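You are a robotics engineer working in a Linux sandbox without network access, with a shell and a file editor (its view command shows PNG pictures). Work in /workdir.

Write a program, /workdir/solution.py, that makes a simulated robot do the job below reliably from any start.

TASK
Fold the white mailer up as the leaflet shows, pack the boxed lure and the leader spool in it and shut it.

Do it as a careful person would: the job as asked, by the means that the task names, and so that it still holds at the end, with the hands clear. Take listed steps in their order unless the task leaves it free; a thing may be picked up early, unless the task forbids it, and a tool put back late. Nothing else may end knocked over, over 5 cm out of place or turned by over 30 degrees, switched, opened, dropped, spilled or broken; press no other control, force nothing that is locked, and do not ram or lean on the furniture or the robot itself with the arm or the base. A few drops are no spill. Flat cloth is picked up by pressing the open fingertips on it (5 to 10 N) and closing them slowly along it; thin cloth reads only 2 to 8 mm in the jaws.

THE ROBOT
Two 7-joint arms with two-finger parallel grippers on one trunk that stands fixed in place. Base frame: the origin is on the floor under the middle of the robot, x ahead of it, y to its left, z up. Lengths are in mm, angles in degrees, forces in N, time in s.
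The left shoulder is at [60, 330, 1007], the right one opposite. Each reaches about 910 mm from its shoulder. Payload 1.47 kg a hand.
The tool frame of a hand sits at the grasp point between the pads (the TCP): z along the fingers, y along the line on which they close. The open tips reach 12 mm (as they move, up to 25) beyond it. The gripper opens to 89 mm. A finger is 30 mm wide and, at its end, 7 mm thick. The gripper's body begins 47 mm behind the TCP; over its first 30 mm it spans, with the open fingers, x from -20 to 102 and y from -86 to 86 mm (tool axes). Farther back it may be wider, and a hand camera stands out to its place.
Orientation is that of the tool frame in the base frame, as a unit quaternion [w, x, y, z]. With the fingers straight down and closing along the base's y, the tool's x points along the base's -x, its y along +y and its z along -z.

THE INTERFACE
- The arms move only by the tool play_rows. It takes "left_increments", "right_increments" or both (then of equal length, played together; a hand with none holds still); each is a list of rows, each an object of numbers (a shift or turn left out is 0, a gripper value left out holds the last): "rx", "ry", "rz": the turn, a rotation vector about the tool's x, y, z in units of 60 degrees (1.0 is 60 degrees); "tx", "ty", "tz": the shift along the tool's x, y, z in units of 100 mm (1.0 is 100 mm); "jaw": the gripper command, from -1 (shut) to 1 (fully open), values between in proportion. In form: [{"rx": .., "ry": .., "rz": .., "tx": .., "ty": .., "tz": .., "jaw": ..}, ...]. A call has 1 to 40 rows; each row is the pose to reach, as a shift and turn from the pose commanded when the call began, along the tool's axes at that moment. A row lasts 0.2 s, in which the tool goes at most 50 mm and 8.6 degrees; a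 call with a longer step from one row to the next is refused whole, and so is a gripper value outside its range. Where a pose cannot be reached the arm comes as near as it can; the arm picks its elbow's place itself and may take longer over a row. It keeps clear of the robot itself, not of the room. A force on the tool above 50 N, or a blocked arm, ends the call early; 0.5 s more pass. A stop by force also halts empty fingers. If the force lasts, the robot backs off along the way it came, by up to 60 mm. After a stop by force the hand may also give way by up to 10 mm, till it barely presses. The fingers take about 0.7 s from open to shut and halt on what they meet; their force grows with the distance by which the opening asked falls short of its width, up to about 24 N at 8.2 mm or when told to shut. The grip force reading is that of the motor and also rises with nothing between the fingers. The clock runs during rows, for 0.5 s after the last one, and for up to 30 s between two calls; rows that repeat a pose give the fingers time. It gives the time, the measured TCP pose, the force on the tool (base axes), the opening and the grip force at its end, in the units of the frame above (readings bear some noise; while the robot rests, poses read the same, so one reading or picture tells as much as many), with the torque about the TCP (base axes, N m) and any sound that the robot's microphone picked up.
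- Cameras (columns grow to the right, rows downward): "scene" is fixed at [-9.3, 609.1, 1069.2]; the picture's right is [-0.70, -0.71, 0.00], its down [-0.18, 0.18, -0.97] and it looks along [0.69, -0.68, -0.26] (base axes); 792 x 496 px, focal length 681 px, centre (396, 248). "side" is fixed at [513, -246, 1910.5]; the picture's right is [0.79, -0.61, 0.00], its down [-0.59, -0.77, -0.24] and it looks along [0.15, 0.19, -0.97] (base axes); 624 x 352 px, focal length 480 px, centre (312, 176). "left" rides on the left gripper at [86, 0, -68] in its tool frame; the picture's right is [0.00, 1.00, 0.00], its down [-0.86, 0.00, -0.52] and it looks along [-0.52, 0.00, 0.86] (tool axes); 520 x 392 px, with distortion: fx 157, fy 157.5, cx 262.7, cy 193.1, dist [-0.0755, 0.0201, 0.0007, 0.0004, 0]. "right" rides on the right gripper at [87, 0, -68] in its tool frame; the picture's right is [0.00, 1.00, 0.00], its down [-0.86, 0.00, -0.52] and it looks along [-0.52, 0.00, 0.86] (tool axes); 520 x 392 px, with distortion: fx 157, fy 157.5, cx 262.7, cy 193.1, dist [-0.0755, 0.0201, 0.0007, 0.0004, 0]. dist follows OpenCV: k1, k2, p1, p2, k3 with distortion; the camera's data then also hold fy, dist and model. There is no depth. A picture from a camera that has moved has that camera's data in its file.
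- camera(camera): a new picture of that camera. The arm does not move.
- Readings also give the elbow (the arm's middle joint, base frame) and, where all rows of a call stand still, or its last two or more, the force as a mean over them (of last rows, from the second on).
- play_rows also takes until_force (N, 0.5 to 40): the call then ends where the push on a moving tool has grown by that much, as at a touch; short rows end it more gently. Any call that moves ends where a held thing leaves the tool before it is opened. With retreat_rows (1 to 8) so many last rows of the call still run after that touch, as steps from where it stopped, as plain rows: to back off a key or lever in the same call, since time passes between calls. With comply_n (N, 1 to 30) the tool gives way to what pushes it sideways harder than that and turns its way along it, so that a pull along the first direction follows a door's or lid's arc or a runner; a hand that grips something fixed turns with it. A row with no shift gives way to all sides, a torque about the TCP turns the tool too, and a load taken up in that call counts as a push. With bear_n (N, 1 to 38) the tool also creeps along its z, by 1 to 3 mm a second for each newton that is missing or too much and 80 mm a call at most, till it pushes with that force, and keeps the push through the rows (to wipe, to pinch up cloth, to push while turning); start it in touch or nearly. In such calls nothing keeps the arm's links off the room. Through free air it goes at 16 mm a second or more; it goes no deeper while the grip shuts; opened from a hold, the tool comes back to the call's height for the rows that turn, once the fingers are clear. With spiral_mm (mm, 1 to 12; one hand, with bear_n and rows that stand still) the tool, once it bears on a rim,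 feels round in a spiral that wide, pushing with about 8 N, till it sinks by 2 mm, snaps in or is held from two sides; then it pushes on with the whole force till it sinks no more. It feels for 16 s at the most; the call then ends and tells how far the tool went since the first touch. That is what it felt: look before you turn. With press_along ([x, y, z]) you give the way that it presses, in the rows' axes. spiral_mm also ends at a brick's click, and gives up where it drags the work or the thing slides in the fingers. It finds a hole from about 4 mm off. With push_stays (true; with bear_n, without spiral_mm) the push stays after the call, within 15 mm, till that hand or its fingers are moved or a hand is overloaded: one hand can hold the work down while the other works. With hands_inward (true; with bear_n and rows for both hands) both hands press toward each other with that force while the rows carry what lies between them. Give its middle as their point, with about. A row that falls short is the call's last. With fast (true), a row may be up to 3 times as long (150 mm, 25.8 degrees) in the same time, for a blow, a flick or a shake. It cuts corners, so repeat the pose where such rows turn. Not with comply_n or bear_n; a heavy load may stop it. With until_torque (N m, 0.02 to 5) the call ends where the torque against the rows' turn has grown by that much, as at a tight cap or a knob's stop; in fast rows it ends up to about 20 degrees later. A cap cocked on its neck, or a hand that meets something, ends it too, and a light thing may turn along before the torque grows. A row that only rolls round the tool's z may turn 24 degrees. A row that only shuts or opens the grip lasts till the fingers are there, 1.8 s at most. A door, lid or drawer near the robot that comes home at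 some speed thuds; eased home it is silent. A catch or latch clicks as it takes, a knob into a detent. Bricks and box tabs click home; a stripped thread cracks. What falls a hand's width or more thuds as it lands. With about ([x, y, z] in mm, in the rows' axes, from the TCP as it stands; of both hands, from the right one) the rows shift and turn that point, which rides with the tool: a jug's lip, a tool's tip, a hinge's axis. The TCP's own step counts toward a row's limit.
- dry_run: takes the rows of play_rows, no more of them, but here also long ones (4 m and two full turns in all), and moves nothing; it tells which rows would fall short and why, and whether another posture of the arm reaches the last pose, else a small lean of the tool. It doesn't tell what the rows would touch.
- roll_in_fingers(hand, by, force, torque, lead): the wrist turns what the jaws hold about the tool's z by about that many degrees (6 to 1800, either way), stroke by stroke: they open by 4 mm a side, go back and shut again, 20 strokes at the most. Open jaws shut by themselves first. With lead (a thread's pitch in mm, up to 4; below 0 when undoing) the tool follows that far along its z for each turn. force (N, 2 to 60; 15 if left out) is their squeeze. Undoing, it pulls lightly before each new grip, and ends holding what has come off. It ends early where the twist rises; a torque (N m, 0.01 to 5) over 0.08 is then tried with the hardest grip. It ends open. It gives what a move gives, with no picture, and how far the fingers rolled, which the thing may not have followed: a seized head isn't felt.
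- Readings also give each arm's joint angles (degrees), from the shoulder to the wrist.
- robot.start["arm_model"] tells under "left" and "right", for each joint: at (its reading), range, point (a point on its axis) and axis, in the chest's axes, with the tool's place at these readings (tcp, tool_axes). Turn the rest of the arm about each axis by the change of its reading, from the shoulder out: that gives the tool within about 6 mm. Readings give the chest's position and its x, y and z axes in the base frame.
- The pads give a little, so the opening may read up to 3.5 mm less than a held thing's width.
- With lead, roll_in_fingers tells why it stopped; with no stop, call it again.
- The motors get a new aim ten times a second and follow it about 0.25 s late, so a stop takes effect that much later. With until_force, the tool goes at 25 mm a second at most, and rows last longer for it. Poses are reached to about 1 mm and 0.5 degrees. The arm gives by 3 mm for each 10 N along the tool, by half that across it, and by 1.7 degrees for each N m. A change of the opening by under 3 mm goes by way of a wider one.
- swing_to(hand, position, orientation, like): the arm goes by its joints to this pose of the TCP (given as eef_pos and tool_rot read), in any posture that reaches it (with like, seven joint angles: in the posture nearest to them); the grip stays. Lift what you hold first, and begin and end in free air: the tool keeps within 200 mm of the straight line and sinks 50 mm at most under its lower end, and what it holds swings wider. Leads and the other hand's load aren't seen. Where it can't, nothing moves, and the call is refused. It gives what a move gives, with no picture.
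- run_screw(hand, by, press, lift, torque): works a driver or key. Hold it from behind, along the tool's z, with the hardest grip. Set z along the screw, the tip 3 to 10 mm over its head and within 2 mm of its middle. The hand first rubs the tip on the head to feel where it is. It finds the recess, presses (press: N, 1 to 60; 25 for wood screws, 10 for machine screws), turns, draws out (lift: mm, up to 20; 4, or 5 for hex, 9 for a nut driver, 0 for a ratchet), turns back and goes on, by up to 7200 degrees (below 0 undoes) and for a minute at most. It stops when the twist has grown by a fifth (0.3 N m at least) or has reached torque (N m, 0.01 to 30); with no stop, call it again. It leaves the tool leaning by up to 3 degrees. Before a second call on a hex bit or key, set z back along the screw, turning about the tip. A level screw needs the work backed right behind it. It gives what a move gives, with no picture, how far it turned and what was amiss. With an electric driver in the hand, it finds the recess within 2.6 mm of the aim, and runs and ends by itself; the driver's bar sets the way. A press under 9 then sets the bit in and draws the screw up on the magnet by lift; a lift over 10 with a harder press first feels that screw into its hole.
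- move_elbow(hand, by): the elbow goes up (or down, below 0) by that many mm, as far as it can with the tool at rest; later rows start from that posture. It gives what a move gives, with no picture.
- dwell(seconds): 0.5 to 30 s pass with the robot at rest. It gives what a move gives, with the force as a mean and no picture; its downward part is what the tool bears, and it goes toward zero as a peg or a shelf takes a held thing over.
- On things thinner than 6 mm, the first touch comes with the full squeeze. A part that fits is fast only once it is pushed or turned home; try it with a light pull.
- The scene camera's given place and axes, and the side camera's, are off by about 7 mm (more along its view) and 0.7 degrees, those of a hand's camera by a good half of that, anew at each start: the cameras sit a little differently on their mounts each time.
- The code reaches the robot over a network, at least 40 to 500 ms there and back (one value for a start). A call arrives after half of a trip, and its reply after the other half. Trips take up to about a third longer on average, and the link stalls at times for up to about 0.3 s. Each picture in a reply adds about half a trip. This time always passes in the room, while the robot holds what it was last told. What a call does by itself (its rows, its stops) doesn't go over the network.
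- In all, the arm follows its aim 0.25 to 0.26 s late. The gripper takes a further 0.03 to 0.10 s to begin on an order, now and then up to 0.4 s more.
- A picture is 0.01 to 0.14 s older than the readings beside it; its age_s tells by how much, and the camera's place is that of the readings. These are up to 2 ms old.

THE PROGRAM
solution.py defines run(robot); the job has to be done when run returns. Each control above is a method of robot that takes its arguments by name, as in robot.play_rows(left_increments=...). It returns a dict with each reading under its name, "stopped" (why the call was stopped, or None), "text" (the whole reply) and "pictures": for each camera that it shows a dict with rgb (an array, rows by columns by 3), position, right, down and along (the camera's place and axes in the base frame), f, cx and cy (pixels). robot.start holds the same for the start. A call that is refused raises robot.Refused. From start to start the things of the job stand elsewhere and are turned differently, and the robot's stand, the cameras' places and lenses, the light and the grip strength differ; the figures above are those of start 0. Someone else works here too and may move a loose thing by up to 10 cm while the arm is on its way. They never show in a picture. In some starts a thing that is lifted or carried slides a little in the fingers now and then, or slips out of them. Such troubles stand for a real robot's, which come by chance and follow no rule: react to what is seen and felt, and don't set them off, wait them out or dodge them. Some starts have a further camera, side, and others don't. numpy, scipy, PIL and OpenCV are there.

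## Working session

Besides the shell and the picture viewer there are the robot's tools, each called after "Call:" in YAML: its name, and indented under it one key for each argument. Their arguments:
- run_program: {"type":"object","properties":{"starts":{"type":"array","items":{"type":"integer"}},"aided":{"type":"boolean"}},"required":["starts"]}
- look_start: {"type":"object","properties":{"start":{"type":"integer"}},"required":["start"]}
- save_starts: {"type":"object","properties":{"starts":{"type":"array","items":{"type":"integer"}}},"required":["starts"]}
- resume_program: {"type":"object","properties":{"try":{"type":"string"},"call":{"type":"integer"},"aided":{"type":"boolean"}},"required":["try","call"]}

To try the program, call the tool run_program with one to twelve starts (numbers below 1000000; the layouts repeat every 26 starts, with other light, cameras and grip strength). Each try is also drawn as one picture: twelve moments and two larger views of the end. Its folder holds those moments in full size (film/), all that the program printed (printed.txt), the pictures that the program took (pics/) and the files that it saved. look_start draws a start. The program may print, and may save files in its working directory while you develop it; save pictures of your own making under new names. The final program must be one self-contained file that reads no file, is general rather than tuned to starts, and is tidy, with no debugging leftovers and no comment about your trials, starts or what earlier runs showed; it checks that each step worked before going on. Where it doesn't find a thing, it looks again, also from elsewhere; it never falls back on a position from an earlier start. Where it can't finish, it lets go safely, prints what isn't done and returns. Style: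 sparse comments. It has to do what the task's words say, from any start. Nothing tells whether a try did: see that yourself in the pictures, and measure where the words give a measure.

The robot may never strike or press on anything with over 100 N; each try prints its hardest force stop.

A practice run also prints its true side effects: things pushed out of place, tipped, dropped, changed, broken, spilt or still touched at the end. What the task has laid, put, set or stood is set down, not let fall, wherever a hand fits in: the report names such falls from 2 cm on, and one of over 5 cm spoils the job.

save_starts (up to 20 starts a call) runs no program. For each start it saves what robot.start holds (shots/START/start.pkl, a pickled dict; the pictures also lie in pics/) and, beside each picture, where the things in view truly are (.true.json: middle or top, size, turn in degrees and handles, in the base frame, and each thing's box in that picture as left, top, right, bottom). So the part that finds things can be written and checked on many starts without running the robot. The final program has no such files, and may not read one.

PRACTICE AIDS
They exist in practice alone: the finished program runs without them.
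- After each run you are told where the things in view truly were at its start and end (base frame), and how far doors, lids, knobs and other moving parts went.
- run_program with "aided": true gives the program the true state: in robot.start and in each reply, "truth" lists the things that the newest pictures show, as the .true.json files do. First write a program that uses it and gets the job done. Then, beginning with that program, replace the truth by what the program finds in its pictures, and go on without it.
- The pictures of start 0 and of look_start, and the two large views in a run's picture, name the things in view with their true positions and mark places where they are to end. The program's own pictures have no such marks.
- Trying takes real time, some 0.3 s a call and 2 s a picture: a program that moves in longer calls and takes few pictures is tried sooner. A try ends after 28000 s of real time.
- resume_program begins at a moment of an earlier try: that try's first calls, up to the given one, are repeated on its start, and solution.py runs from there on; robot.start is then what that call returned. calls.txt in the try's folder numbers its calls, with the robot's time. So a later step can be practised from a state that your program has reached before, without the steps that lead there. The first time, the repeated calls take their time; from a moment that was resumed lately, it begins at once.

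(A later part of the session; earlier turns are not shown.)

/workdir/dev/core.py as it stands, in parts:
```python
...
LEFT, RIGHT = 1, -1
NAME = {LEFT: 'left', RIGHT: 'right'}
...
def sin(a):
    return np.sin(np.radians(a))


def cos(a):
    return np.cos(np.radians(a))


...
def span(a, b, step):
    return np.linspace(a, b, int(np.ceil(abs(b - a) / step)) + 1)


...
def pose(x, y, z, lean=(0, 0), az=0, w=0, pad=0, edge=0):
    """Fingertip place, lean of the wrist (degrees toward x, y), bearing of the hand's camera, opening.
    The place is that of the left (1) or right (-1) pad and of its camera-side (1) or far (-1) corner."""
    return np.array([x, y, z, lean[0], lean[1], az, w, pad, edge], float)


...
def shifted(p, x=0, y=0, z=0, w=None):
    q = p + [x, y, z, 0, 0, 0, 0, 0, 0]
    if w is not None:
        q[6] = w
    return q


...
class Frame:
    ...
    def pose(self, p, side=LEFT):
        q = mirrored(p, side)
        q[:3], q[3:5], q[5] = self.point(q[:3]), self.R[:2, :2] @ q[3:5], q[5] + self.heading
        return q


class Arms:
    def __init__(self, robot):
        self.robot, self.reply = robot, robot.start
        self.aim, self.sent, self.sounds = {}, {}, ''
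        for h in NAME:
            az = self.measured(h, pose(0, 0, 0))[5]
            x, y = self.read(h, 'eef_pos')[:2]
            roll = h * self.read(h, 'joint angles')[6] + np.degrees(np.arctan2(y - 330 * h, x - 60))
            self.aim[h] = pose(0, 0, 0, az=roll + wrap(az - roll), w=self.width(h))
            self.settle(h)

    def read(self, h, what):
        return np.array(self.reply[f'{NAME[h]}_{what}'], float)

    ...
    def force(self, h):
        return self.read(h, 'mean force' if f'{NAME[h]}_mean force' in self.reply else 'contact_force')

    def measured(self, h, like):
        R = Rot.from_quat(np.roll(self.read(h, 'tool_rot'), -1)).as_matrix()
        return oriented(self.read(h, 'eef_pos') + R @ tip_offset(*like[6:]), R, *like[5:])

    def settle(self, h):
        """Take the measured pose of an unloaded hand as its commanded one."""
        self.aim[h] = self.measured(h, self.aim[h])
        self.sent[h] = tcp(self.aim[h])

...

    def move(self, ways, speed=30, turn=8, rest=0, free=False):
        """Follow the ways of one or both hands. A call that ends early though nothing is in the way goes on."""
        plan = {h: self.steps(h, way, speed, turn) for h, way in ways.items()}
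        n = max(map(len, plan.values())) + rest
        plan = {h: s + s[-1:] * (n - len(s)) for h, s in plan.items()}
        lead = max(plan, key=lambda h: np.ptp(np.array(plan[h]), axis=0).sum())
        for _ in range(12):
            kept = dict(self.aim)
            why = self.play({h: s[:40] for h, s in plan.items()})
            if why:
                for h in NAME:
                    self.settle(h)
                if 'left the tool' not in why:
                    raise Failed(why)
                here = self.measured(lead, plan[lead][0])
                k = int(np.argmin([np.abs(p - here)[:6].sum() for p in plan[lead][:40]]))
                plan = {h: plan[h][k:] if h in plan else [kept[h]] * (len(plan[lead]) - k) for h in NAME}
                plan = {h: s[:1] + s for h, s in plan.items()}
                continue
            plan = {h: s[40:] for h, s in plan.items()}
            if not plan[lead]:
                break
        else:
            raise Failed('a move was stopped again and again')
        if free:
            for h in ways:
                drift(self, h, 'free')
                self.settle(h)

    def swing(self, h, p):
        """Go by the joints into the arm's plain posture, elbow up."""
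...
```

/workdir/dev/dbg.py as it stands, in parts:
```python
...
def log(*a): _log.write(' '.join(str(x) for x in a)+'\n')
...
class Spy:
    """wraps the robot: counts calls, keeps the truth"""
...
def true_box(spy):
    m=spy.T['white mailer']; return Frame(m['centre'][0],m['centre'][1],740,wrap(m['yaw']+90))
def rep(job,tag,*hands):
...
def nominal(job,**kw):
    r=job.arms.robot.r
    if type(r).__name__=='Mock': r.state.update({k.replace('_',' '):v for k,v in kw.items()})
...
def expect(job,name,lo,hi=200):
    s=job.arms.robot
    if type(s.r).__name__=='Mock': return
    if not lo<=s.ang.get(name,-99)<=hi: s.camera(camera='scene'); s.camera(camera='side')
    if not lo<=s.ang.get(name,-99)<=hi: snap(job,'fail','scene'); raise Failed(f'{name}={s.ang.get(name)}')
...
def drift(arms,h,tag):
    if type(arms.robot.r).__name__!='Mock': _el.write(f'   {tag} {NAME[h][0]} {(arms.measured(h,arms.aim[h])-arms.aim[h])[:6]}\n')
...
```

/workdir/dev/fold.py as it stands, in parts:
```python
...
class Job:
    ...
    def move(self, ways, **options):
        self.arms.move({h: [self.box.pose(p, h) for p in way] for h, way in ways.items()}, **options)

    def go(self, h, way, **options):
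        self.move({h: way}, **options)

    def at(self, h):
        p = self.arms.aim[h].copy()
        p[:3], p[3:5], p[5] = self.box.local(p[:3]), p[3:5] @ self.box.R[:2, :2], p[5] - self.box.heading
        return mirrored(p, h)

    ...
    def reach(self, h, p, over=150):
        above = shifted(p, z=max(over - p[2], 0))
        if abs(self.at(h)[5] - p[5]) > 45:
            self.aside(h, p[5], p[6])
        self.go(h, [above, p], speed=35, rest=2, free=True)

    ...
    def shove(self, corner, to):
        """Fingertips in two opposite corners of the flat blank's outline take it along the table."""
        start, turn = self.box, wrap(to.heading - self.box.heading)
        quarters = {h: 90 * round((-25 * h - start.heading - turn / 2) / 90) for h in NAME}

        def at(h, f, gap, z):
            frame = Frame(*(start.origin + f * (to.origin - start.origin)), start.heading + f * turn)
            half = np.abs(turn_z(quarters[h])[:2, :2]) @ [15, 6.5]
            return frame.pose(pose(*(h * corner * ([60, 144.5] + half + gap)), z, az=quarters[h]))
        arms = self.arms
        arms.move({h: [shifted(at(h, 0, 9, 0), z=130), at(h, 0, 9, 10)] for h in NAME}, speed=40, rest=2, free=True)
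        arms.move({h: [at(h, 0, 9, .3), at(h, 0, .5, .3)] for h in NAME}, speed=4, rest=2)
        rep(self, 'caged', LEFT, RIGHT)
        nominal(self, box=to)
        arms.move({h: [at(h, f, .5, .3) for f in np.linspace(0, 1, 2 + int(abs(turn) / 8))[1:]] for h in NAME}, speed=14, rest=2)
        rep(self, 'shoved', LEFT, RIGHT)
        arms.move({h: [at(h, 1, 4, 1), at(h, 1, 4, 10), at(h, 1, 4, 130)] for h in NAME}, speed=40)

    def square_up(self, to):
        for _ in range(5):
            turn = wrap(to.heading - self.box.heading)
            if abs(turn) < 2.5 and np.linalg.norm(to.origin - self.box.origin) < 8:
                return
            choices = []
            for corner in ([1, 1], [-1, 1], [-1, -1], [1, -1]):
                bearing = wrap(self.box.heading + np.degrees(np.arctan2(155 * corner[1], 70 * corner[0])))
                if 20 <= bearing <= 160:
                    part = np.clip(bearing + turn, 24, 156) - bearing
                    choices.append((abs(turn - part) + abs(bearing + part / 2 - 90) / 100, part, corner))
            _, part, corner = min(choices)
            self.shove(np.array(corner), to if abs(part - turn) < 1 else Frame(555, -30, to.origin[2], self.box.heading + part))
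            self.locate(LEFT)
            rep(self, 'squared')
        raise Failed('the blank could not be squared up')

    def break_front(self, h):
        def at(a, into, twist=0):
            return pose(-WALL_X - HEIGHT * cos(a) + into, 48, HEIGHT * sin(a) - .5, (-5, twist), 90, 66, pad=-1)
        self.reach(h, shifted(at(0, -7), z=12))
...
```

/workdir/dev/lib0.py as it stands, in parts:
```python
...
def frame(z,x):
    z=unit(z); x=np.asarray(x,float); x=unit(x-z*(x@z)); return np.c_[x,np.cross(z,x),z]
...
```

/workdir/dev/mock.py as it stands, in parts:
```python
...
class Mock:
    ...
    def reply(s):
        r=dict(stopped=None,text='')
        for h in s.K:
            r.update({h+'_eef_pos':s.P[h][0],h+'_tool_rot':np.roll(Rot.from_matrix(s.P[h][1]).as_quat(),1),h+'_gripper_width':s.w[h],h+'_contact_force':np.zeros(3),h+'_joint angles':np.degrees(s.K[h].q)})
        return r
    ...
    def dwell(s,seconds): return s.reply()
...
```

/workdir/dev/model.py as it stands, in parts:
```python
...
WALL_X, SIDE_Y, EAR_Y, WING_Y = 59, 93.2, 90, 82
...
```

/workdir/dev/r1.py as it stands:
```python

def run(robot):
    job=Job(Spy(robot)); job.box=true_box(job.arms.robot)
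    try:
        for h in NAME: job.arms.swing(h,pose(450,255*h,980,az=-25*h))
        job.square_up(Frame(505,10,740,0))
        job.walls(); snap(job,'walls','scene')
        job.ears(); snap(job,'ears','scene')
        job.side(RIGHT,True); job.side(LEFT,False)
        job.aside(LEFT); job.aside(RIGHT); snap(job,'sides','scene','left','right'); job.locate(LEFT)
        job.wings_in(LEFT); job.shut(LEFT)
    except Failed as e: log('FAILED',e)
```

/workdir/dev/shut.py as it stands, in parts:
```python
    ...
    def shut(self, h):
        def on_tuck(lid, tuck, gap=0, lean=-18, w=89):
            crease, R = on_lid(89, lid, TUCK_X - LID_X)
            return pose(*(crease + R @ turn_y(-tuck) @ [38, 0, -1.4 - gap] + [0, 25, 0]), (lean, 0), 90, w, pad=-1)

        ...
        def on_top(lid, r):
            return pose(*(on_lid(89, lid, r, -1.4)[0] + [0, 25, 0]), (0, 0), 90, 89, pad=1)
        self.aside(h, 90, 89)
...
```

```bash
cd /workdir; cat > lg <<'E'
#!/bin/bash
cd /workdir; n=$(ls runs | tail -1 | cut -c1-3); for d in runs/${n}_*${2}; do echo "== $d"; cut -c1-${W:-200} $d/log.txt | tail -${1:-60}; grep -A8 Traceback $d/printed.txt | tail -4; done
E
./lg 22; grep free runs/027_start16/elbow.txt | head -12; tail -4 runs/027_start20/elbow.txt
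```

```text
== runs/027_start13
[4] caged: lF[-0.6  0.8  1.7] w0 rF[ 0.5 -0.8  0.4] w0 M[567, 23, 742, -3, 0]
[5] shoved: lF[2.4 0.5 6.6] w0 rF[ 0.8 -0.9  3. ] w0 M[519, 18, 742, -7, 0]
[7] squared: M[516, 20, 742, -7, 0]
[9] caged: lF[-0.2  0.4  0.6] w0 rF[ 0.2  0.  -0.1] w0
[10] shoved: lF[0.3 0.2 1.4] w0 rF[ 0.6 -0.4  1.4] w0 M[514, 20, 742, -7, 0]
[12] squared:
[14] caged: lF[-0.3  0.3  0.2] w0 rF[ 0.1 -0.3  0.1] w0 M[514, 22, 742, -7, 0]
[15] shoved: lF[0.2 0.1 0.3] w0 rF[ 0.2 -0.1  2.2] w0
[17] squared:
[19] caged: lF[-1.7  2.6  4. ] w0 rF[ 1.  -0.5  2. ] w0
[20] shoved: lF[1.2 1.7 4.8] w0 rF[ 0.2 -0.   3.1] w0 M[510, 15, 742, -3, 0]
[22] squared:
[24] caged: lF[ 0.2 -0.1  0.4] w0 rF[-0.2  0.3 -0.1] w0 M[508, 15, 742, -3, 0]
[25] shoved: lF[-0.   0.2 -0. ] w0 rF[ 0.2 -0.4  0.1] w0
[27] squared:
FAILED the blank could not be squared up
== runs/027_start16
[4] caged: lF[-1.   1.2  2.3] w0 rF[ 0.1 -0.1 -0.2] w0 M[580, -58, 741, -24, 0]
[5] shoved: lF[0.6 0.4 2.9] w0 rF[ 0.2 -2.1  5.8] w0 M[536, -17, 742, -9, 0]
[7] squared:
[9] caged: lF[-1.5  2.3  2.5] w0 rF[ 0.9 -1.6 -0.1] w0
[10] shoved: lF[-1.3  1.3  0.5] w0 rF[ 1.  -1.2  0.2] w0 M[504, 10, 742, 0, 0]
[12] squared:
[22] hold: rF[-3.  -1.8 20.5] w59
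[24] F push: lF[-2.8 -0.3 -0.8] w66
[25] F twist: lF[-0.2 -0.2  4.2] w66
[26] F up: lF[ 0.2 -0.1  0.1] w66
FAILED front=-0.0
== runs/027_start20
[4] caged: lF[-0.1  0.1  0.3] w0 rF[0.2 0.2 0.1] w0 M[611, -12, 742, 151, 0]
[5] shoved: lF[-0.4  1.1  2.1] w0 rF[-0.7  0.6  3.1] w0 lo=-7 M[560, -68, 748, 97, 1]
[7] squared: lo=-0 M[557, -71, 742, 97, 0]
FAILED left hand out of reach, approached as far as the arm can: row 5 (row 5: the arm is stretched; short by 3.0 mm and 7.0 degrees)
== runs/027_start23
[4] caged: lF[-0.7  0.6  1.9] w0 rF[ 0.8 -1.4  0.2] w0 M[572, 49, 742, -4, 0]
[5] shoved: lF[1.8 1.3 5.2] w0 rF[-0.1 -0.5  0.6] w0 M[525, 26, 742, -6, 0]
[7] squared: M[522, 28, 742, -6, 0]
[9] caged: lF[ 0.1 -0.1 -0.1] w0 rF[ 0.2 -0.3  0.4] w0
[10] shoved: lF[1.  2.2 4.4] w0 rF[ 0.8 -1.7 -0. ] w0 M[517, 22, 742, -4, 0]
[12] squared: M[516, 24, 742, -4, 0]
[14] caged: lF[ 0.1 -0.  -0.1] w0 rF[-0.1  0.   0.1] w0
[15] shoved: lF[1.1 0.8 3.9] w0 rF[-0.3  0.6 -0.5] w0 M[511, 15, 742, -2, 0]
[17] squared: M[508, 16, 742, -2, 0]
[27] hold: rF[-2.  -1.  20.8] w58
[29] F push: lF[-1.2  0.   2. ] w66
[30] F twist: lF[-0.1  0.   0.2] w66
[31] F up: lF[ 0.1  0.6 -0.1] w66
FAILED front=0.0
   free l [-1.4  0.1  1.5  0.1  0.3  0.1]
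   free r [ 1.2  1.8 -0.2  0.1 -0.1 -0. ]
   free l [ 1.9  0.7 -0.5  0.1 -0.2  0.1]
   free r [ 0.2 -2.6  0.4  0.   0.1  0.1]
   free r [ 0.3 -0.4  0.1  0.2  0.1  0.1]
   free l [ 1.3 -1.6  3.4 -0.1  0.2  0.1]
4 e[ 273  272 1205] t[618 157 764] j[13 37  3 99 -3 43 -9] | e[ 253 -281 1229] t[ 591 -185  764] j[ 13  31   1 109  -1  39 -45]
5 e[ 333  233 1080] t[707  45 764] j[ 17  65  14  49 -14  66 -61] | e[ 149 -266 1287] t[393 -97 764] j[ 38  11  -3 142   1  26  34]
6 e[ 325  222 1087] t[710  49 893] j[ 19  64  14  30 -13  86 -63] | e[  73 -324 1305] t[ 391 -102  892] j[ 37  -7  -3 137   0  49  34]
8 e[ 326  214 1074] t[710  41 893] j[ 22  66   5  25  -4  88 -35] | e[ 127 -292 1295] t[ 398 -167  774] j[ 34   5  -8 148   2  26  17]
```

```bash
cd /workdir; cut -c1-160 runs/026_start20/log.txt | head -30; cut -c1-160 runs/026_start13/log.txt | head -8; sed -n '/def slide/,/def break_front/p' dev/fold_old.py; cat dev/e7.py | head -50
```

```text
[4] slide hold: lF[ 0.6 -0.   4.1] w0 rF[0.8 0.9 2.9] w0 M[611, -12, 742, 150, 0]
[5] slid: lF[0.9 0.2 5.5] w0 rF[-2.7 -0.8  5.9] w0 M[610, -48, 741, 118, 0]
[7] squared:
[9] slide hold: lF[1.3 1.  3.7] w0 rF[-0.9  1.   3.2] w0
[10] slid: lF[0.1 0.6 2.8] w0 rF[-1.6 -1.4  4. ] w0 M[592, -56, 741, 92, 0]
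[12] squared:
[14] slide hold: lF[1.8 0.9 4.5] w0 rF[-0.8  0.6  2.9] w0
[15] slid: lF[1.2 1.2 7. ] w0 rF[-2.4 -3.   6.4] w0 M[597, -64, 742, 68, 0]
[17] squared:
[19] slide hold: lF[0.6 1.6 3.6] w0 rF[-1.3  0.6  4.1] w0
[20] slid: lF[0.1 1.4 5. ] w0 rF[-0.4 -2.3  5.9] w0 M[583, -61, 741, 39, 0]
[22] squared:
[24] slide hold: lF[-0.2  2.9  6.3] w0 rF[-1.8 -0.3  5.4] w0
[25] slid: lF[0.4 1.4 6.6] w0 rF[ 1.  -3.3  6.9] w0 M[535, -39, 741, 21, 0]
[27] squared:
[29] slide hold: lF[0.3 1.3 3.9] w0 rF[-0.1 -0.1  2.9] w0
[30] slid: lF[-0.2  1.1  3.1] w0 rF[ 1.1 -1.1  3.1] w0 M[517, -21, 741, 13, 0]
[32] squared:
FAILED the blank could not be squared up
[4] slide hold: lF[ 0.1 -0.1  4.4] w0 rF[-2.7 -1.4  7.1] w0 M[567, 23, 741, -3, 0]
[5] slid: lF[2.  1.2 5. ] w0 rF[ 1.8 -0.3  8.2] w0 M[531, 12, 741, -4, 0]
[7] squared:
[9] slide hold: lF[-0.3  0.8  5.3] w0 rF[-1.5 -0.3  3.8] w0
[10] slid: lF[2.3 2.  6.3] w0 rF[1.7 0.4 5.8] w0 M[508, 3, 741, -1, 0]
[12] squared:
[14] slide hold: lF[ 0.4 -0.3  0.8] w0 rF[-1.8 -1.2  5.3] w0
[15] slid: lF[ 0.2 -0.2  0.2] w0 rF[1.9 0.5 4.7] w0 M[503, 2, 741, -2, 0]
    def slide(self, centre, turn):
        """Both hands press on the flat blank and move it: its middle to that place, turned by so much."""
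        start = self.box.point([15, 0, CARD])
        def at(h, f, z):
            a = turn * (f - .5)
            c = start + f * (np.r_[centre, start[2]] - start) + turn_z(a) @ [0, 112 * h, z]
            return pose(*c, turn_z(a)[:2, :2] @ [-10, 0], a, edge=-1)
        arms = self.arms
        arms.move({h: [at(h, 0, 110), at(h, 0, 10)] for h in NAME}, speed=35, rest=1, free=True)
        arms.move({h: [at(h, 0, -3)] for h in NAME}, speed=5, rest=2)
        rep(self, 'slide hold', LEFT, RIGHT)
        arms.move({h: [at(h, f, -3) for f in np.linspace(0, 1, 9)[1:]] for h in NAME}, speed=10, rest=2)
        rep(self, 'slid', LEFT, RIGHT)
        arms.move({h: [at(h, 1, 10), at(h, 1, 110)] for h in NAME}, free=True)

    def square_up(self, to):
        for _ in range(6):
            turn = wrap(to.heading - self.box.heading)
            if abs(turn) < 2.5 and np.linalg.norm(to.origin - self.box.origin) < 8:
                return
            if abs(turn) > 40:
                self.slide([570, -40], np.clip(turn, -75, 75))
            else:
                self.slide(to.point([15, 0, 0])[:2], turn)
            self.locate(LEFT)
            rep(self, 'squared')
        raise Failed('the blank could not be squared up')

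    def break_front(self, h):
S=[(None,),(None,)]
def run(robot):
    b=Bot(robot); F=truthframe(robot.start['truth'])
    H=lambda z:F.tool([45,10,z],[-sd(20),0,-cd(20)],[-1,0,0],0,(-15,0,0))
    H=lambda z:F.tool([55,20,z],[-sd(30),0,-cd(30)],[1,0,0],0,(15,0,0))
    H=lambda z:F.tool([55,20,z],[-sd(30),0,-cd(30)],[0,-1,0],0,(0,0,0))
    W=70
    def Pad(pt,d,cam,t=5,w=W):
        d=np.r_[d,0.]
        R=frame(np.array([0,0,-cd(t)])-d*sd(t),np.r_[cam,0.]); s=np.sign(R[:,1]@d)
        return F.tool(pt,R[:,2],R[:,0],w,(0,s*w/2,0))
    b.go(right=[H(120),H(15)]); 
    L=lambda u,z,t=5,w=W:Pad([u,0,z],[-1,0],[0,-1],t,w)
    b.go(left=[L(-232,120),L(-232,15)])
    b.go(right=[H(0)]+S,speed=4)
    press(b,'right',[0,0,26],3); rep(b,'hold',F)
    b.cam('left')
    b.go(left=[L(-228,-.5),(None,),L(-214,-.5)]+S,speed=2); repc(b,'push',F,'left')
    def E(th,pre):
        u=154.3+6.8*cd(th/2)+58.9*cd(th); z=6.8*sd(th/2)+58.9*sd(th)
        return L(-(u-pre),z-.5)
    b.go(left=[E(a,6) for a in np.arange(5,61,5)]+[L(-175,40),L(-150,40)]+S,speed=6); repc(b,'90',F,'left')
    b.go(left=[L(-215,40)]+S,speed=8); repc(b,'rel',F,'left')
    b.go(left=[L(-150,40)]+S,speed=8); repc(b,'90',F,'left')
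    for i in range(2):
        b.last=b.r.dwell(seconds=15); repc(b,'dwell',F,'left')
    b.go(left=[L(-215,40)]+S,speed=8); repc(b,'rel',F,'left')
    b.go(left=[L(-215,100),L(-215,100,5,0),L(-215,40,5,0),L(-140,40,5,0),L(-122,25,5,0),L(-118,12,5,0)]+S,speed=8); repc(b,'flip',F,'left')
    for z in (8,5,2):
        b.go(left=[L(-118,z,5,0)]+S,speed=3); repc(b,f'z{z}',F,'left')
    b.go(left=[L(-122,25,5,0),L(-140,40,5,0),L(-190,45,5,0)]+S,speed=8); repc(b,'rel',F,'left')
    # reverse
    b.go(left=[L(-190,100,5,0),L(-130,100,5,0),L(-130,40,5,0),L(-170,40,5,0),L(-195,25,5,0),L(-200,5,5,0)]+S,speed=8); repc(b,'flat',F,'left')
    b.go(left=[L(-195,25,5,0),L(-170,45,5,0),L(-130,45,5,0)]+S,speed=8); repc(b,'rel',F,'left')
    b.go(left=[L(-130,120,5,0)])
    # front wall with the pad, camera to the left
    G=lambda v,z,t=5,w=W:Pad([-50,v,z],[0,-1],[1,0],t,w)
    G=lambda v,z,t=5,w=W:Pad([-50,v,z],[0,-1],[-1,0],t,w)
    Gm=Pad([-100,-100,120],[0,-1],[-1,-1])
    G=lambda v,z,t=5,w=W:Pad([-55,v,z],[0,-1],[1,0],t,w)
    b.go(left=[G(-132,120),G(-132,15),G(-128,-.5),(None,),G(-113,-.5)]+S,speed=8); b.cam('left'); repc(b,'push',F,'left')
    E=lambda th,pre:G(-(59+61*cd(th)-pre),61*sd(th)-.5)
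    last=0
    for th in (5,10,15,20,30,45,60):
        b.go(left=[E(a,7) for a in np.arange(last+2.5,th+1,2.5)]+S,speed=6); repc(b,f'{th}',F,'left'); last=th
    b.go(left=[G(-140,45)]+S,speed=8); repc(b,'rel',F,'left')
    b.cam('scene')
```

```bash
cd /workdir/dev; cat > e8.py <<'E'

def run(robot):
    job=Job(Spy(robot)); job.box=true_box(job.arms.robot); A=job.arms
    def d(tag,h=LEFT):
        log(tag,(A.measured(h,A.aim[h])-A.aim[h])[:6],'F',A.force(h))
    def dw(h=LEFT):
        A.reply=A.robot.dwell(seconds=1.5); d('   later',h)
    d('start')
    for h in NAME: A.swing(h,pose(450,255*h,980,az=-25*h))
    d('swung'); dw()
    P=pose(560,330,800,az=0)
    for name,o,sp in (('down',(0,0,120),35),('down slow',(0,0,30),5),('up',(0,0,-40),35),('+x',(-100,0,0),35),('-x',(100,0,0),35),('+y',(0,-100,0),35),('-y',(0,100,0),35),('down',(0,0,120),35)):
        A.go(LEFT,[shifted(P,*o)],speed=35); A.go(LEFT,[P],speed=sp,rest=2); d(name); dw()
    for z in (4,2,1,0,-1,-2,-3,-4,-2,0,2,4):
        A.go(LEFT,[pose(560,330,740+z)],speed=8,rest=3); d(f'z{z}')
    A.go(LEFT,[pose(560,330,860,(0,0),0,66)],speed=35)
    for z in (4,2,1,0,-1,-2,-3,0,4):
        A.go(LEFT,[pose(560,330,740+z,(-5,0),90,66,pad=-1)],speed=25,rest=3); d(f'open z{z}')
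    A.swing(LEFT,pose(450,255,980,az=90)); d('swung'); dw(); A.go(LEFT,[pose(450,255,960,az=90,w=66)],rest=2); d('after')
E
./mk fold.py e8.py
```

```text
(no output)
```

Call:
run_program:
  starts: [13]
  aided: true

```text
start 13: the program ran to its end; ended at 87 s after 52 calls; force stops 0; side effects: none; picture: runs/028_start13/film.png
truly, at the start (base frame, mm): white mailer middle [567.0, 23.0, 741.0], turned -93.0 degrees; boxed lure middle [791.0, 298.0, 749.0], turned -120.0 degrees; white mailer inside top [571.0, 23.0, 743.0], turned -93.0 degrees; leader spool middle [745.0, -188.0, 748.0], turned -41.0 degrees
truly, at the end (base frame, mm): white mailer middle [567.0, 23.0, 741.0], turned -93.0 degrees; boxed lure middle [791.0, 298.0, 749.0], turned -120.0 degrees; white mailer inside top [571.0, 23.0, 743.0], turned -93.0 degrees; leader spool middle [745.0, -188.0, 748.0], turned -41.0 degrees; white mailer left front ear middle [484.0, 143.0, 741.0], turned to -0.0 degrees (shut 90.0, open 0.0); white mailer left inner wall middle [576.0, 214.0, 741.0], turned to 0.0 degrees (shut 90.0, open 0.0); white mailer left wall top middle [575.0, 181.0, 741.0], turned to 0.0 degrees (shut 90.0, open 0.0); white mailer right inner wall middle [558.0, -168.0, 741.0], turned to 0.0 degrees (shut 90.0, open 0.0); white mailer left outer wall middle [573.0, 147.0, 741.0], turned to -0.0 degrees (shut 90.0, open 0.0); white mailer right wall top middle [560.0, -134.0, 741.0], turned to 0.0 degrees (shut 90.0, open 0.0); white mailer right front ear middle [474.0, -89.0, 741.0], turned to -0.0 degrees (shut 90.0, open 0.0); white mailer right outer wall middle [561.0, -101.0, 741.0], turned to -0.0 degrees (shut 90.0, open 0.0);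 white mailer front wall middle [478.0, 27.0, 741.0], turned to 0.0 degrees (shut 90.0, open 0.0); white mailer left back ear middle [661.0, 135.0, 741.0], turned to 0.0 degrees (shut 90.0, open 0.0); white mailer right back ear middle [650.0, -97.0, 741.0], turned to 0.0 degrees (shut 90.0, open 0.0); white mailer back wall middle [657.0, 19.0, 741.0], turned to -0.0 degrees (shut 90.0, open 0.0)
truly, parts that move: white mailer left front ear turns from 90 (shut) to 0 (open) degrees: -0 at the start, -0 to -0 on the way, -0 at the end; white mailer left inner wall turns from 90 (shut) to 0 (open) degrees: 0 at the start, 0 to 0 on the way, 0 at the end; white mailer left wall top turns from 90 (shut) to 0 (open) degrees: 0 at the start, 0 to 0 on the way, 0 at the end; white mailer left outer wall turns from 90 (shut) to 0 (open) degrees: -0 at the start, -0 to -0 on the way, -0 at the end; white mailer front wall turns from 90 (shut) to 0 (open) degrees: 0 at the start, 0 to 0 on the way, 0 at the end; white mailer left back ear turns from 90 (shut) to 0 (open) degrees: 0 at the start, 0 to 0 on the way, 0 at the end; white mailer back wall turns from 90 (shut) to 0 (open) degrees: -0 at the start, -0 to -0 on the way, -0 at the end; white mailer left lid wing turns from 90 (shut) to 0 (open) degrees: 0 at the start, 0 to 0 on the way, 0 at the end
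```

```bash
cd /workdir; ./lg 60; grep swing runs/028*/elbow.txt
```

```text
== runs/028_start13
start [0. 0. 0. 0. 0. 0.] F [0.  0.5 0. ]
swung [-0.   0.2 -0.   0.   0.1  0. ] F [ 0.  -0.4 -0.8]
   later [-0.   0.2 -0.   0.   0.1  0. ] F [-0.1  0.   0.1]
down [ 0.5 -0.9 -0.8  0.1  0.1  0. ] F [ 0.3 -0.3  0.2]
   later [ 0.6 -0.9 -0.7  0.1  0.1  0. ] F [ 0.1 -0.   0. ]
down slow [ 0.2 -0.6 -0.6  0.1  0.1  0. ] F [ 0.1 -0.3 -0.4]
   later [ 0.2 -0.6 -0.5  0.1  0.1  0. ] F [0.  0.1 0.1]
up [ 0.4 -0.4 -1.1  0.1  0.1  0. ] F [-0.6  0.   0.4]
   later [ 0.4 -0.4 -1.2  0.1  0.1  0. ] F [-0.1  0.   0.1]
+x [ 0.1 -0.5 -1.   0.1  0.1  0. ] F [0.5 0.  0.4]
   later [-0.  -0.5 -0.8  0.1  0.1  0. ] F [ 0.   0.1 -0.1]
-x [ 1.5 -1.5  0.3 -0.   0.1  0. ] F [-0.4  0.1 -0.1]
   later [ 1.6 -1.4  0.2  0.1  0.1  0. ] F [ 0.1 -0.2 -0.1]
+y [-0.9 -0.7 -1.4  0.1  0.1  0. ] F [-0.4  0.3  0.1]
   later [-0.9 -0.8 -1.5  0.1  0.1  0. ] F [-0.  -0.1  0.1]
-y [-0.5 -3.3 -4.1  0.1  0.1  0. ] F [-0.  -0.4  0.1]
   later [-0.5 -3.2 -4.1  0.1  0.1  0. ] F [-0.  -0.   0.1]
down [ 1.1  1.1 -0.3  0.1  0.1  0. ] F [ 0.3  0.4 -0.3]
   later [ 1.2  1.1 -0.2  0.1  0.1  0. ] F [0.1 0.2 0.2]
z4 [-1.6 -0.8  0.4  0.1  0.1  0. ] F [ 0.1  0.2 -0.4]
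z2 [-1.7 -0.8  0.5  0.1  0.1  0. ] F [ 0.2 -0.1 -0.1]
z1 [-0.5 -1.   0.4  0.1  0.1  0. ] F [-0.1  0.  -0.2]
z0 [-0.7 -1.2  0.6  0.1  0.1  0. ] F [-0.2 -0.1 -0.1]
z-1 [ 0.5 -1.3  0.8 -0.   0.1  0. ] F [-0.1  0.3  0.7]
z-2 [ 0.5 -1.4  1.7 -0.   0.1  0. ] F [-1.6  0.1  4.4]
z-3 [ 0.4 -1.4  2.7 -0.   0.1  0. ] F [-0.7 -0.4  5.5]
z-4 [ 0.5 -1.4  3.7 -0.   0.1  0. ] F [-4.9  0.3 10.3]
z-2 [ 0.5 -1.4  1.7 -0.   0.1  0. ] F [-1.8 -0.2  4.4]
z0 [ 0.2 -1.4 -0.2  0.1  0.1  0. ] F [-0.2  0.   0.1]
z2 [ 0.1 -1.4 -0.2  0.1  0.1  0. ] F [ 0.1 -0.2 -0.1]
z4 [ 0.3 -1.5 -0.1  0.1  0.1  0. ] F [-0.3  0.2  0.2]
open z4 [ 1.  -1.3  2.1  0.1  0.1  0.3] F [-0.5  0.8  3.2]
open z2 [ 0.1 -1.4  3.6  0.3  0.2  0.2] F [-2.1  0.8  7.6]
open z1 [-0.2 -1.5  3.7  0.5  0.1  0.2] F [-3.3 -0.3  9.8]
open z0 [ 0.  -1.5  4.6  0.5  0.1  0.2] F [-3.6  0.5 11.3]
open z-1 [-0.1 -1.5  5.2  0.7  0.1  0.2] F [-5.   0.  13.5]
open z-2 [-0.9 -1.1  5.5  0.9  0.1  0.2] F [-6.   0.3 15.4]
open z-3 [-2.1 -1.4  5.7  1.   0.1  0.2] F [-6.7 -0.1 15.6]
open z0 [-0.1 -1.5  4.3  0.7  0.1  0.2] F [-4.7  1.  12.4]
open z4 [-0.2 -1.3  1.8  0.1  0.1  0.2] F [-0.2 -0.4  4.2]
swung [0. 0. 0. 0. 0. 0.] F [-0.7 -0.1  0.8]
   later [ 0.1  0.2 -0.3  0.3 -0.   0. ] F [-0.1 -0.1  0. ]
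after [ 0.8  0.4 -0.2 -0.  -0.3 -0.1] F [-0.1  0.  -0.2]
   swing l [ 0.   0.1 -0.3 -0.  -0.2  0. ]
   swing r [ 0.2 -0.   0.2 -0.   0.2 -0. ]
   swing l [-0.7 -0.2  0.2 -0.1  0.2 -0.2]
```

```bash
cd /workdir/dev; python3 - <<'E'
import re
s=open('core.py').read()
s=s.replace("rest=0, free=False):","rest=0):").replace('''        if free:
            for h in ways:
                drift(self, h, 'free')
                self.settle(h)
''','').replace('''        self.aim[h] = p
        drift(self, h, 'swing')
        self.settle(h)
        if self.reply['stopped']:
''','''        self.aim[h], self.sent[h] = p, (at, R)
        if self.reply['stopped']:
            self.settle(h)
''')
open('core.py','w').write(s)
s=open('fold.py').read().replace(", free=True","")
def r(a,b):
    global s
    assert a in s,a; s=s.replace(a,b)
r("(-5, twist), 90, 66, pad=-1)","(-5, twist), 90, 66, pad=1)")
r("self.go(h, [above, p], speed=35, rest=2)","self.go(h, [above, p], speed=35)")
r('''        arms.move({h: [shifted(at(h, 0, 9, 0), z=130), at(h, 0, 9, 10)] for h in NAME}, speed=40, rest=2)
        arms.move({h: [at(h, 0, 9, .3), at(h, 0, .5, .3)] for h in NAME}, speed=4, rest=2)''','''        arms.move({h: [at(h, 0, 9, 70), at(h, 0, 9, 12)] for h in NAME}, speed=40)
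        arms.move({h: [at(h, 0, 9, -1.3), at(h, 0, 2.5, -1.3)] for h in NAME}, speed=4, rest=2)''')
r("at(h, f, .5, .3)","at(h, f, 2.5, -1.3)"); r("[at(h, 1, 4, 1), at(h, 1, 4, 10), at(h, 1, 4, 130)]","[at(h, 1, 5, 1), at(h, 1, 5, 10), at(h, 1, 5, 90)]")
r("Frame(555, -30, to","Frame(525, -10, to"); r("abs(turn) < 2.5 and","abs(turn) < 4 and"); r("self.box.origin) < 8","self.box.origin) < 10")
open('fold.py','w').write(s)
s=open('shut.py').read().replace(", free=True","")
r("(lean, 0), 90, w, pad=-1)","(lean, 0), 90, w, pad=1)"); r("(0, 0), 90, 89, pad=1)","(0, 0), 90, 89, pad=-1)")
open('shut.py','w').write(s)
E
sed -i 's/pose(450,255\*h,980,az=-25\*h))/pose(450,255*h,980,az=-25*h))/' r1.py; ./mk fold.py shut.py r1.py; python3 mock.py "(505,10,740,0)" "tuck 50" "lid 69" "lid 46" | grep -v 'tip-r.*tip-r.*tip-r\|tip-l.e=[12]'
```

```text
F push: HANDS=25
F twist: HANDS=24
B push: l.stretch=42
hold: r.link-table=11
B flip: r.link-table=11
B rel: r.link-table=11
F flip 150: HANDS=22
F flip 158: HANDS=20
F flip 166: HANDS=19
F rel: HANDS=19
pinch F: r.cam-F=2
hold B: l.stretch=42
side 90: r.j7=-13 r.tip-rfe=0
grip (58, 22, 55): r.j7=-7 r.tip-rfe=3
grip (48, 10, 48): r.j7=-2 r.tip-rfe=3
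grip (38, 0, 42): r.tip-rfe=2
grip (28, 0, 32): r.tip-rfe=2
grip (22, 0, 20): r.link-rfe=1
grip (22, 0, 0): r.tip-rfe=1 r.link-rfe=0
grip (22, 0, 0): r.tip-rfe=1 r.link-rfe=0
down: r.tip-rfe=-1 r.link-rfe=-1
side rel: r.link-rfe=1
inner up: l.body-lw=1
inner flip: l.body-lw=2
pinch inner: l.cam-lw=5
outer up: l.cam-lw=4
side 90: l.j7=-15 HANDS=21
grip (58, 22, 55): l.j7=-9 HANDS=27
grip (48, 10, 48): l.j7=-4
down: l.tip-lbe=-1
T broken: r.stretch=36
lid 46: 
lid rel: r.tip-ro=2 r.tip-ri=3 HANDS=29
rows 1854
```

Call:
run_program:
  starts: [23,13,20]
  aided: true

```text
start 23: the program ran to its end; ended at 45 s after 24 calls; force stops 0; side effects: mailer is still touched; picture: runs/029_start23/film.png
truly, at the start (base frame, mm): white mailer middle [572.0, 48.0, 741.0], turned -94.0 degrees; boxed lure middle [781.0, 262.0, 749.0], turned 99.0 degrees; white mailer inside top [576.0, 47.0, 743.0], turned -94.0 degrees; leader spool middle [652.0, -338.0, 748.0], turned 86.0 degrees; white mailer right inner wall middle [557.0, -143.0, 741.0], turned to 0.0 degrees (shut 90.0, open 0.0); white mailer right wall top middle [559.0, -110.0, 741.0], turned to 0.0 degrees (shut 90.0, open 0.0); white mailer right outer wall middle [562.0, -76.0, 741.0], turned to -0.0 degrees (shut 90.0, open 0.0); white mailer right back ear middle [651.0, -75.0, 741.0], turned to 0.0 degrees (shut 90.0, open 0.0); white mailer right front ear middle [475.0, -61.0, 741.0], turned to -0.0 degrees (shut 90.0, open 0.0); white mailer right lid wing middle [741.0, -70.0, 741.0], turned to 0.0 degrees (shut 90.0, open 0.0); white mailer back wall middle [661.0, 41.0, 741.0], turned to -0.0 degrees (shut 90.0, open 0.0); white mailer front wall middle [483.0, 55.0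, 741.0], turned to 0.0 degrees (shut 90.0, open 0.0); white mailer lid middle [749.0, 34.0, 741.0], turned to -0.0 degrees (shut 90.0, open 0.0)
truly, at the end (base frame, mm): white mailer middle [512.0, 10.0, 741.0], turned -92.0 degrees; boxed lure middle [781.0, 262.0, 749.0], turned 99.0 degrees; white mailer inside top [516.0, 10.0, 743.0], turned -92.0 degrees; leader spool middle [652.0, -338.0, 748.0], turned 86.0 degrees; white mailer front wall middle [423.0, 13.0, 741.0], turned to 0.0 degrees (shut 90.0, open 0.0); white mailer left front ear middle [427.0, 129.0, 742.0], turned to 0.0 degrees (shut 90.0, open 0.0); white mailer back wall middle [601.0, 7.0, 742.0], turned to 0.0 degrees (shut 90.0, open 0.0); white mailer right outer wall middle [508.0, -114.0, 742.0], turned to 0.1 degrees (shut 90.0, open 0.0); white mailer left outer wall middle [516.0, 134.0, 742.0], turned to 0.0 degrees (shut 90.0, open 0.0); white mailer right front ear middle [420.0, -103.0, 742.0], turned to 0.1 degrees (shut 90.0, open 0.0); white mailer left wall top middle [517.0, 168.0, 742.0], turned to 0.0 degrees (shut 90.0, open 0.0); white mailer right back ear middle [596.0, -109.0, 742.0], turned to 0.1 degrees (shut 90.0, open 0.0); white mailer right wall top middle [507.0, -148.0, 742.0], turned to 0.0 degrees (shut 90.0, open 0.0); white mailer left inner wall middle [518.0, 201.0, 742.0], turned to 0.0 degrees (shut 90.0, open 0.0); white mailer left back ear middle [604.0, 123.0, 742.0], turned to 0.1 degrees (shut 90.0, open 0.0); white mailer right inner wall middle [506.0, -181.0, 742.0], turned to 0.0 degrees (shut 90.0, open 0.0)
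truly, parts that move: white mailer right inner wall turns from 90 (shut) to 0 (open) degrees: 0 at the start, 0 to 0 on the way, 0 at the end; white mailer right wall top turns from 90 (shut) to 0 (open) degrees: 0 at the start, 0 to 0 on the way, 0 at the end; white mailer right outer wall turns from 90 (shut) to 0 (open) degrees: -0 at the start, -0 to 0.1 on the way, 0.1 at the end; white mailer right back ear turns from 90 (shut) to 0 (open) degrees: 0 at the start, 0 to 0.1 on the way, 0.1 at the end; white mailer right front ear turns from 90 (shut) to 0 (open) degrees: -0 at the start, -0 to 0.1 on the way, 0.1 at the end; white mailer right lid wing turns from 90 (shut) to 0 (open) degrees: 0 at the start, 0 to 0 on the way, 0 at the end; white mailer back wall turns from 90 (shut) to 0 (open) degrees: -0 at the start, -0 to -0 on the way, 0 at the end; white mailer front wall turns from 90 (shut) to 0 (open) degrees: 0 at the start, -0.1 to 0 on the way, 0 at the end

start 13: the program ran to its end; ended at 44 s after 24 calls; force stops 0; side effects: mailer is still touched; picture: runs/029_start13/film.png
truly, at the start (base frame, mm): white mailer middle [567.0, 23.0, 741.0], turned -93.0 degrees; boxed lure middle [791.0, 298.0, 749.0], turned -120.0 degrees; white mailer inside top [571.0, 23.0, 743.0], turned -93.0 degrees; leader spool middle [745.0, -188.0, 748.0], turned -41.0 degrees
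truly, at the end (base frame, mm): white mailer middle [513.0, 10.0, 741.0], turned -92.0 degrees; boxed lure middle [791.0, 298.0, 749.0], turned -120.0 degrees; white mailer inside top [517.0, 10.0, 743.0], turned -92.0 degrees; leader spool middle [745.0, -188.0, 748.0], turned -41.0 degrees; white mailer front wall middle [424.0, 14.0, 741.0], turned to 0.0 degrees (shut 90.0, open 0.0); white mailer left front ear middle [429.0, 130.0, 742.0], turned to 0.1 degrees (shut 90.0, open 0.0); white mailer back wall middle [602.0, 7.0, 741.0], turned to 0.0 degrees (shut 90.0, open 0.0); white mailer right outer wall middle [508.0, -114.0, 742.0], turned to 0.1 degrees (shut 90.0, open 0.0); white mailer left outer wall middle [518.0, 134.0, 742.0], turned to 0.1 degrees (shut 90.0, open 0.0); white mailer right front ear middle [420.0, -102.0, 742.0], turned to 0.1 degrees (shut 90.0, open 0.0); white mailer left wall top middle [519.0, 168.0, 742.0], turned to 0.0 degrees (shut 90.0, open 0.0); white mailer right back ear middle [596.0, -109.0, 742.0], turned to 0.2 degrees (shut 90.0, open 0.0); white mailer right wall top middle [506.0, -147.0, 742.0], turned to 0.0 degrees (shut 90.0, open 0.0); white mailer left inner wall middle [520.0, 201.0, 742.0], turned to 0.0 degrees (shut 90.0, open 0.0); white mailer left back ear middle [606.0, 123.0, 742.0], turned to 0.1 degrees (shut 90.0, open 0.0); white mailer right inner wall middle [505.0, -181.0, 742.0], turned to 0.0 degrees (shut 90.0, open 0.0)
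truly, parts that move: white mailer left front ear turns from 90 (shut) to 0 (open) degrees: -0 at the start, -0 to 0.1 on the way, 0.1 at the end; white mailer left inner wall turns from 90 (shut) to 0 (open) degrees: 0 at the start, 0 to 0 on the way, 0 at the end; white mailer left wall top turns from 90 (shut) to 0 (open) degrees: 0 at the start, 0 to 0 on the way, 0 at the end; white mailer left outer wall turns from 90 (shut) to 0 (open) degrees: -0 at the start, -0 to 0.1 on the way, 0.1 at the end; white mailer front wall turns from 90 (shut) to 0 (open) degrees: 0 at the start, 0 to 0 on the way, 0 at the end; white mailer left back ear turns from 90 (shut) to 0 (open) degrees: 0 at the start, 0 to 0.1 on the way, 0.1 at the end; white mailer back wall turns from 90 (shut) to 0 (open) degrees: -0 at the start, -0 to -0 on the way, 0 at the end; white mailer left lid wing turns from 90 (shut) to 0 (open) degrees: 0 at the start, 0 to 0 on the way, 0 at the end

start 20: the program ran to its end; ended at 17 s after 5 calls; force stops 1, the hardest at 50 N; side effects: mailer left front ear is still touched; picture: runs/029_start20/film.png
truly, at the start (base frame, mm): white mailer middle [611.0, -12.0, 741.0], turned 61.0 degrees; boxed lure middle [760.0, 393.0, 749.0], turned -82.0 degrees; white mailer inside top [608.0, -10.0, 743.0], turned 61.0 degrees; leader spool middle [702.0, -333.0, 748.0], turned 72.0 degrees
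truly, at the end (base frame, mm): white mailer middle [574.0, -25.0, 742.0], turned 16.0 degrees; boxed lure middle [760.0, 393.0, 749.0], turned -82.0 degrees; white mailer inside top [573.0, -21.0, 743.0], turned 16.0 degrees; leader spool middle [702.0, -333.0, 748.0], turned 72.0 degrees; white mailer right back ear middle [661.0, 92.0, 742.0], turned to -0.0 degrees (shut 90.0, open 0.0); white mailer left front ear middle [488.0, -143.0, 742.0], turned to 0.2 degrees (shut 90.0, open 0.0); white mailer right outer wall middle [693.0, 10.0, 741.0], turned to -0.0 degrees (shut 90.0, open 0.0); white mailer right wall top middle [726.0, 20.0, 742.0], turned to 0.6 degrees (shut 90.0, open 0.0); white mailer left wall top middle [423.0, -70.0, 742.0], turned to 0.0 degrees (shut 90.0, open 0.0); white mailer left inner wall middle [391.0, -79.0, 742.0], turned to 0.0 degrees (shut 90.0, open 0.0); white mailer left outer wall middle [456.0, -60.0, 742.0], turned to 0.0 degrees (shut 90.0, open 0.0); white mailer right inner wall middle [758.0, 29.0, 742.0], turned to 0.0 degrees (shut 90.0, open 0.0); white mailer right lid wing middle [624.0, 176.0, 742.0], turned to 0.2 degrees (shut 90.0, open 0.0); white mailer back wall middle [549.0, 61.0, 742.0], turned to 0.0 degrees (shut 90.0, open 0.0); white mailer right front ear middle [711.0, -77.0, 742.0], turned to 0.1 degrees (shut 90.0, open 0.0); white mailer front wall middle [600.0, -111.0, 742.0], turned to 0.2 degrees (shut 90.0, open 0.0)
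truly, parts that move: white mailer right lid wing turns from 90 (shut) to 0 (open) degrees: 0 at the start, 0 to 0.2 on the way, 0.2 at the end; white mailer tuck flap turns from 90 (shut) to 0 (open) degrees: -0 at the start, -0 to -0 on the way, -0 at the end; white mailer lid turns from 90 (shut) to 0 (open) degrees: -0 at the start, -0 to -0 on the way, -0 at the end; white mailer right back ear turns from 90 (shut) to 0 (open) degrees: 0 at the start, 0 to 0 on the way, -0 at the end; white mailer back wall turns from 90 (shut) to 0 (open) degrees: -0 at the start, -0 to -0 on the way, 0 at the end; white mailer right wall top turns from 90 (shut) to 0 (open) degrees: 0 at the start, 0 to 0.6 on the way, 0.6 at the end; white mailer right outer wall turns from 90 (shut) to 0 (open) degrees: -0 at the start, -0 to -0 on the way, -0 at the end; white mailer left lid wing turns from 90 (shut) to 0 (open) degrees: 0 at the start, 0 to 0 on the way, 0 at the end
```

```bash
cd /workdir; ./lg 100 23; ./lg 12 13; ./lg 14 20
```

```text
== runs/029_start23
[4] caged: lF[-0.9  0.7  2.7] w0 rF[ 0.5 -1.2  2.5] w0 M[572, 48, 741, -4, 0]
[5] shoved: lF[1.5 1.7 3.9] w0 rF[ 0.3 -0.6  2.9] w0 M[511, 10, 742, -1, 0]
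[7] squared:
[17] hold: rF[-2.5 -1.8 20.5] w58
[19] F push: lF[-5.7  0.1  1.5] w67
[20] F twist: lF[-0.4 -0.2  0.9] w66
[21] F up: lF[0.3 0.1 0.3] w66
FAILED front=0.0
== runs/029_start13
[4] caged: lF[-0.7  1.2  2.6] w0 rF[ 1.3 -1.7  4.1] w0 M[567, 23, 741, -3, 0]
[5] shoved: lF[2.1 2.2 5.5] w0 rF[ 1.  -1.6  3.2] w0 M[511, 10, 742, -2, 0]
[7] squared:
[17] hold: rF[-2.7 -2.1 20.4] w58
[19] F push: lF[-4.9  0.4  0.7] w67
[20] F twist: lF[-0.4 -0.3  1.8] w66 M[513, 10, 741, -2, 0]
[21] F up: lF[-0.2 -0.  -0.2] w66
FAILED front=0.0
== runs/029_start20
[4] caged: lF[ 1.7 -2.   4.3] w0 rF[-1.4  0.8  2.1] w0 M[611, -12, 741, 151, 0]
  [5] STOP stopped in row 16 (left hand): the force on the tool passed its limit at 50 N (the readings are from after the
FAILED stopped in row 16 (left hand): the force on the tool passed its limit at 50 N (the readings are from after the stop); the commanded pose is now the measured one
```

```bash
cd /workdir; tail -3 runs/029_start20/elbow.txt; tail -3 runs/029_start20/calls.txt | cut -c1-400; ls runs/029_start20/film | head -20
```

```text
3 e[ 266  277 1217] t[615 169 774] j[ 14  34   2 101  -1  43 -11] | e[ 250 -289 1233] t[ 595 -195  776] j[ 11  30   3 108  -2  40 -45]
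4 e[ 270  273 1210] t[618 159 764] j[ 15  36   2 100  -2  42 -10] | e[ 255 -286 1226] t[ 593 -186  764] j[ 12  32   3 109  -2  39 -44]
5 e[ 317  248 1135] t[679  63 767] j[ 14  55  14  69 -14  57 -60] | e[ 168 -275 1280] t[ 440 -140  764] j[ 26  14   0 138   0  27   1]
3 10.4 s play_rows
4 12.9 s play_rows
5 16.8 s play_rows
00_0s.png
01_0s.png
02_8s.png
03_8s.png
04_8s.png
05_8s.png
06_13s.png
07_13s.png
08_13s.png
09_13s.png
10_17s.png
11_17s.png
```

```bash
cd /workdir/dev; python3 - <<'E'
import re
s=open('fold.py').read()
def r(a,b):
    global s
    assert a in s,a; s=s.replace(a,b)
def sub(name,new):
    global s
    m=re.search(r'    def %s\(.*?(?=\n    def |\Z)'%name,s,re.S); s=s[:m.start()]+new.strip('\n')+'\n'+s[m.end():]
r("return frame.pose(pose(*(h * corner * ([60, 144.5] + half + gap)), z, az=quarters[h]))","return frame.pose(pose(*(h * corner * ([60, 144.5] + half + gap)), z + 1.5, -4 * h * corner, quarters[h]))")
s=s.replace(", -1.3)",", .4)"); r("for h in NAME}, speed=14, rest=2)","for h in NAME}, speed=9, rest=2)")
sub('break_front','''
    def break_front(self, h):
        def at(a, r=54):
            return pose(-WALL_X - r * cos(a) - 5, 48, r * sin(a), (-25, 30), 90)
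        self.reach(h, at(-14, 92))
        nominal(self, front=None, left_front_ear=None, right_front_ear=None)
        self.go(h, [at(a) for a in span(-18, 42, 7)], speed=8, rest=2)
        rep(self, 'F up', h)
        expect(self, 'front', 30)
        self.go(h, [at(a) for a in span(42, 10, 10)] + [at(10, 85), shifted(at(10, 85), z=110)], speed=25)
        nominal(self, front=22, left_front_ear=0, right_front_ear=0)
        rep(self, 'F rel')
''')
open('fold.py','w').write(s)
E
./mk fold.py shut.py r1.py; python3 mock.py "(505,10,740,0)" | head -4
```

```text
F up: l.sing=2 l.j5=9 l.link-table=-4 l.body-table=-1 l.cam-table=-14
F rel: l.sing=0
B push: l.sing=2 l.stretch=42
hold: r.link-table=11
```

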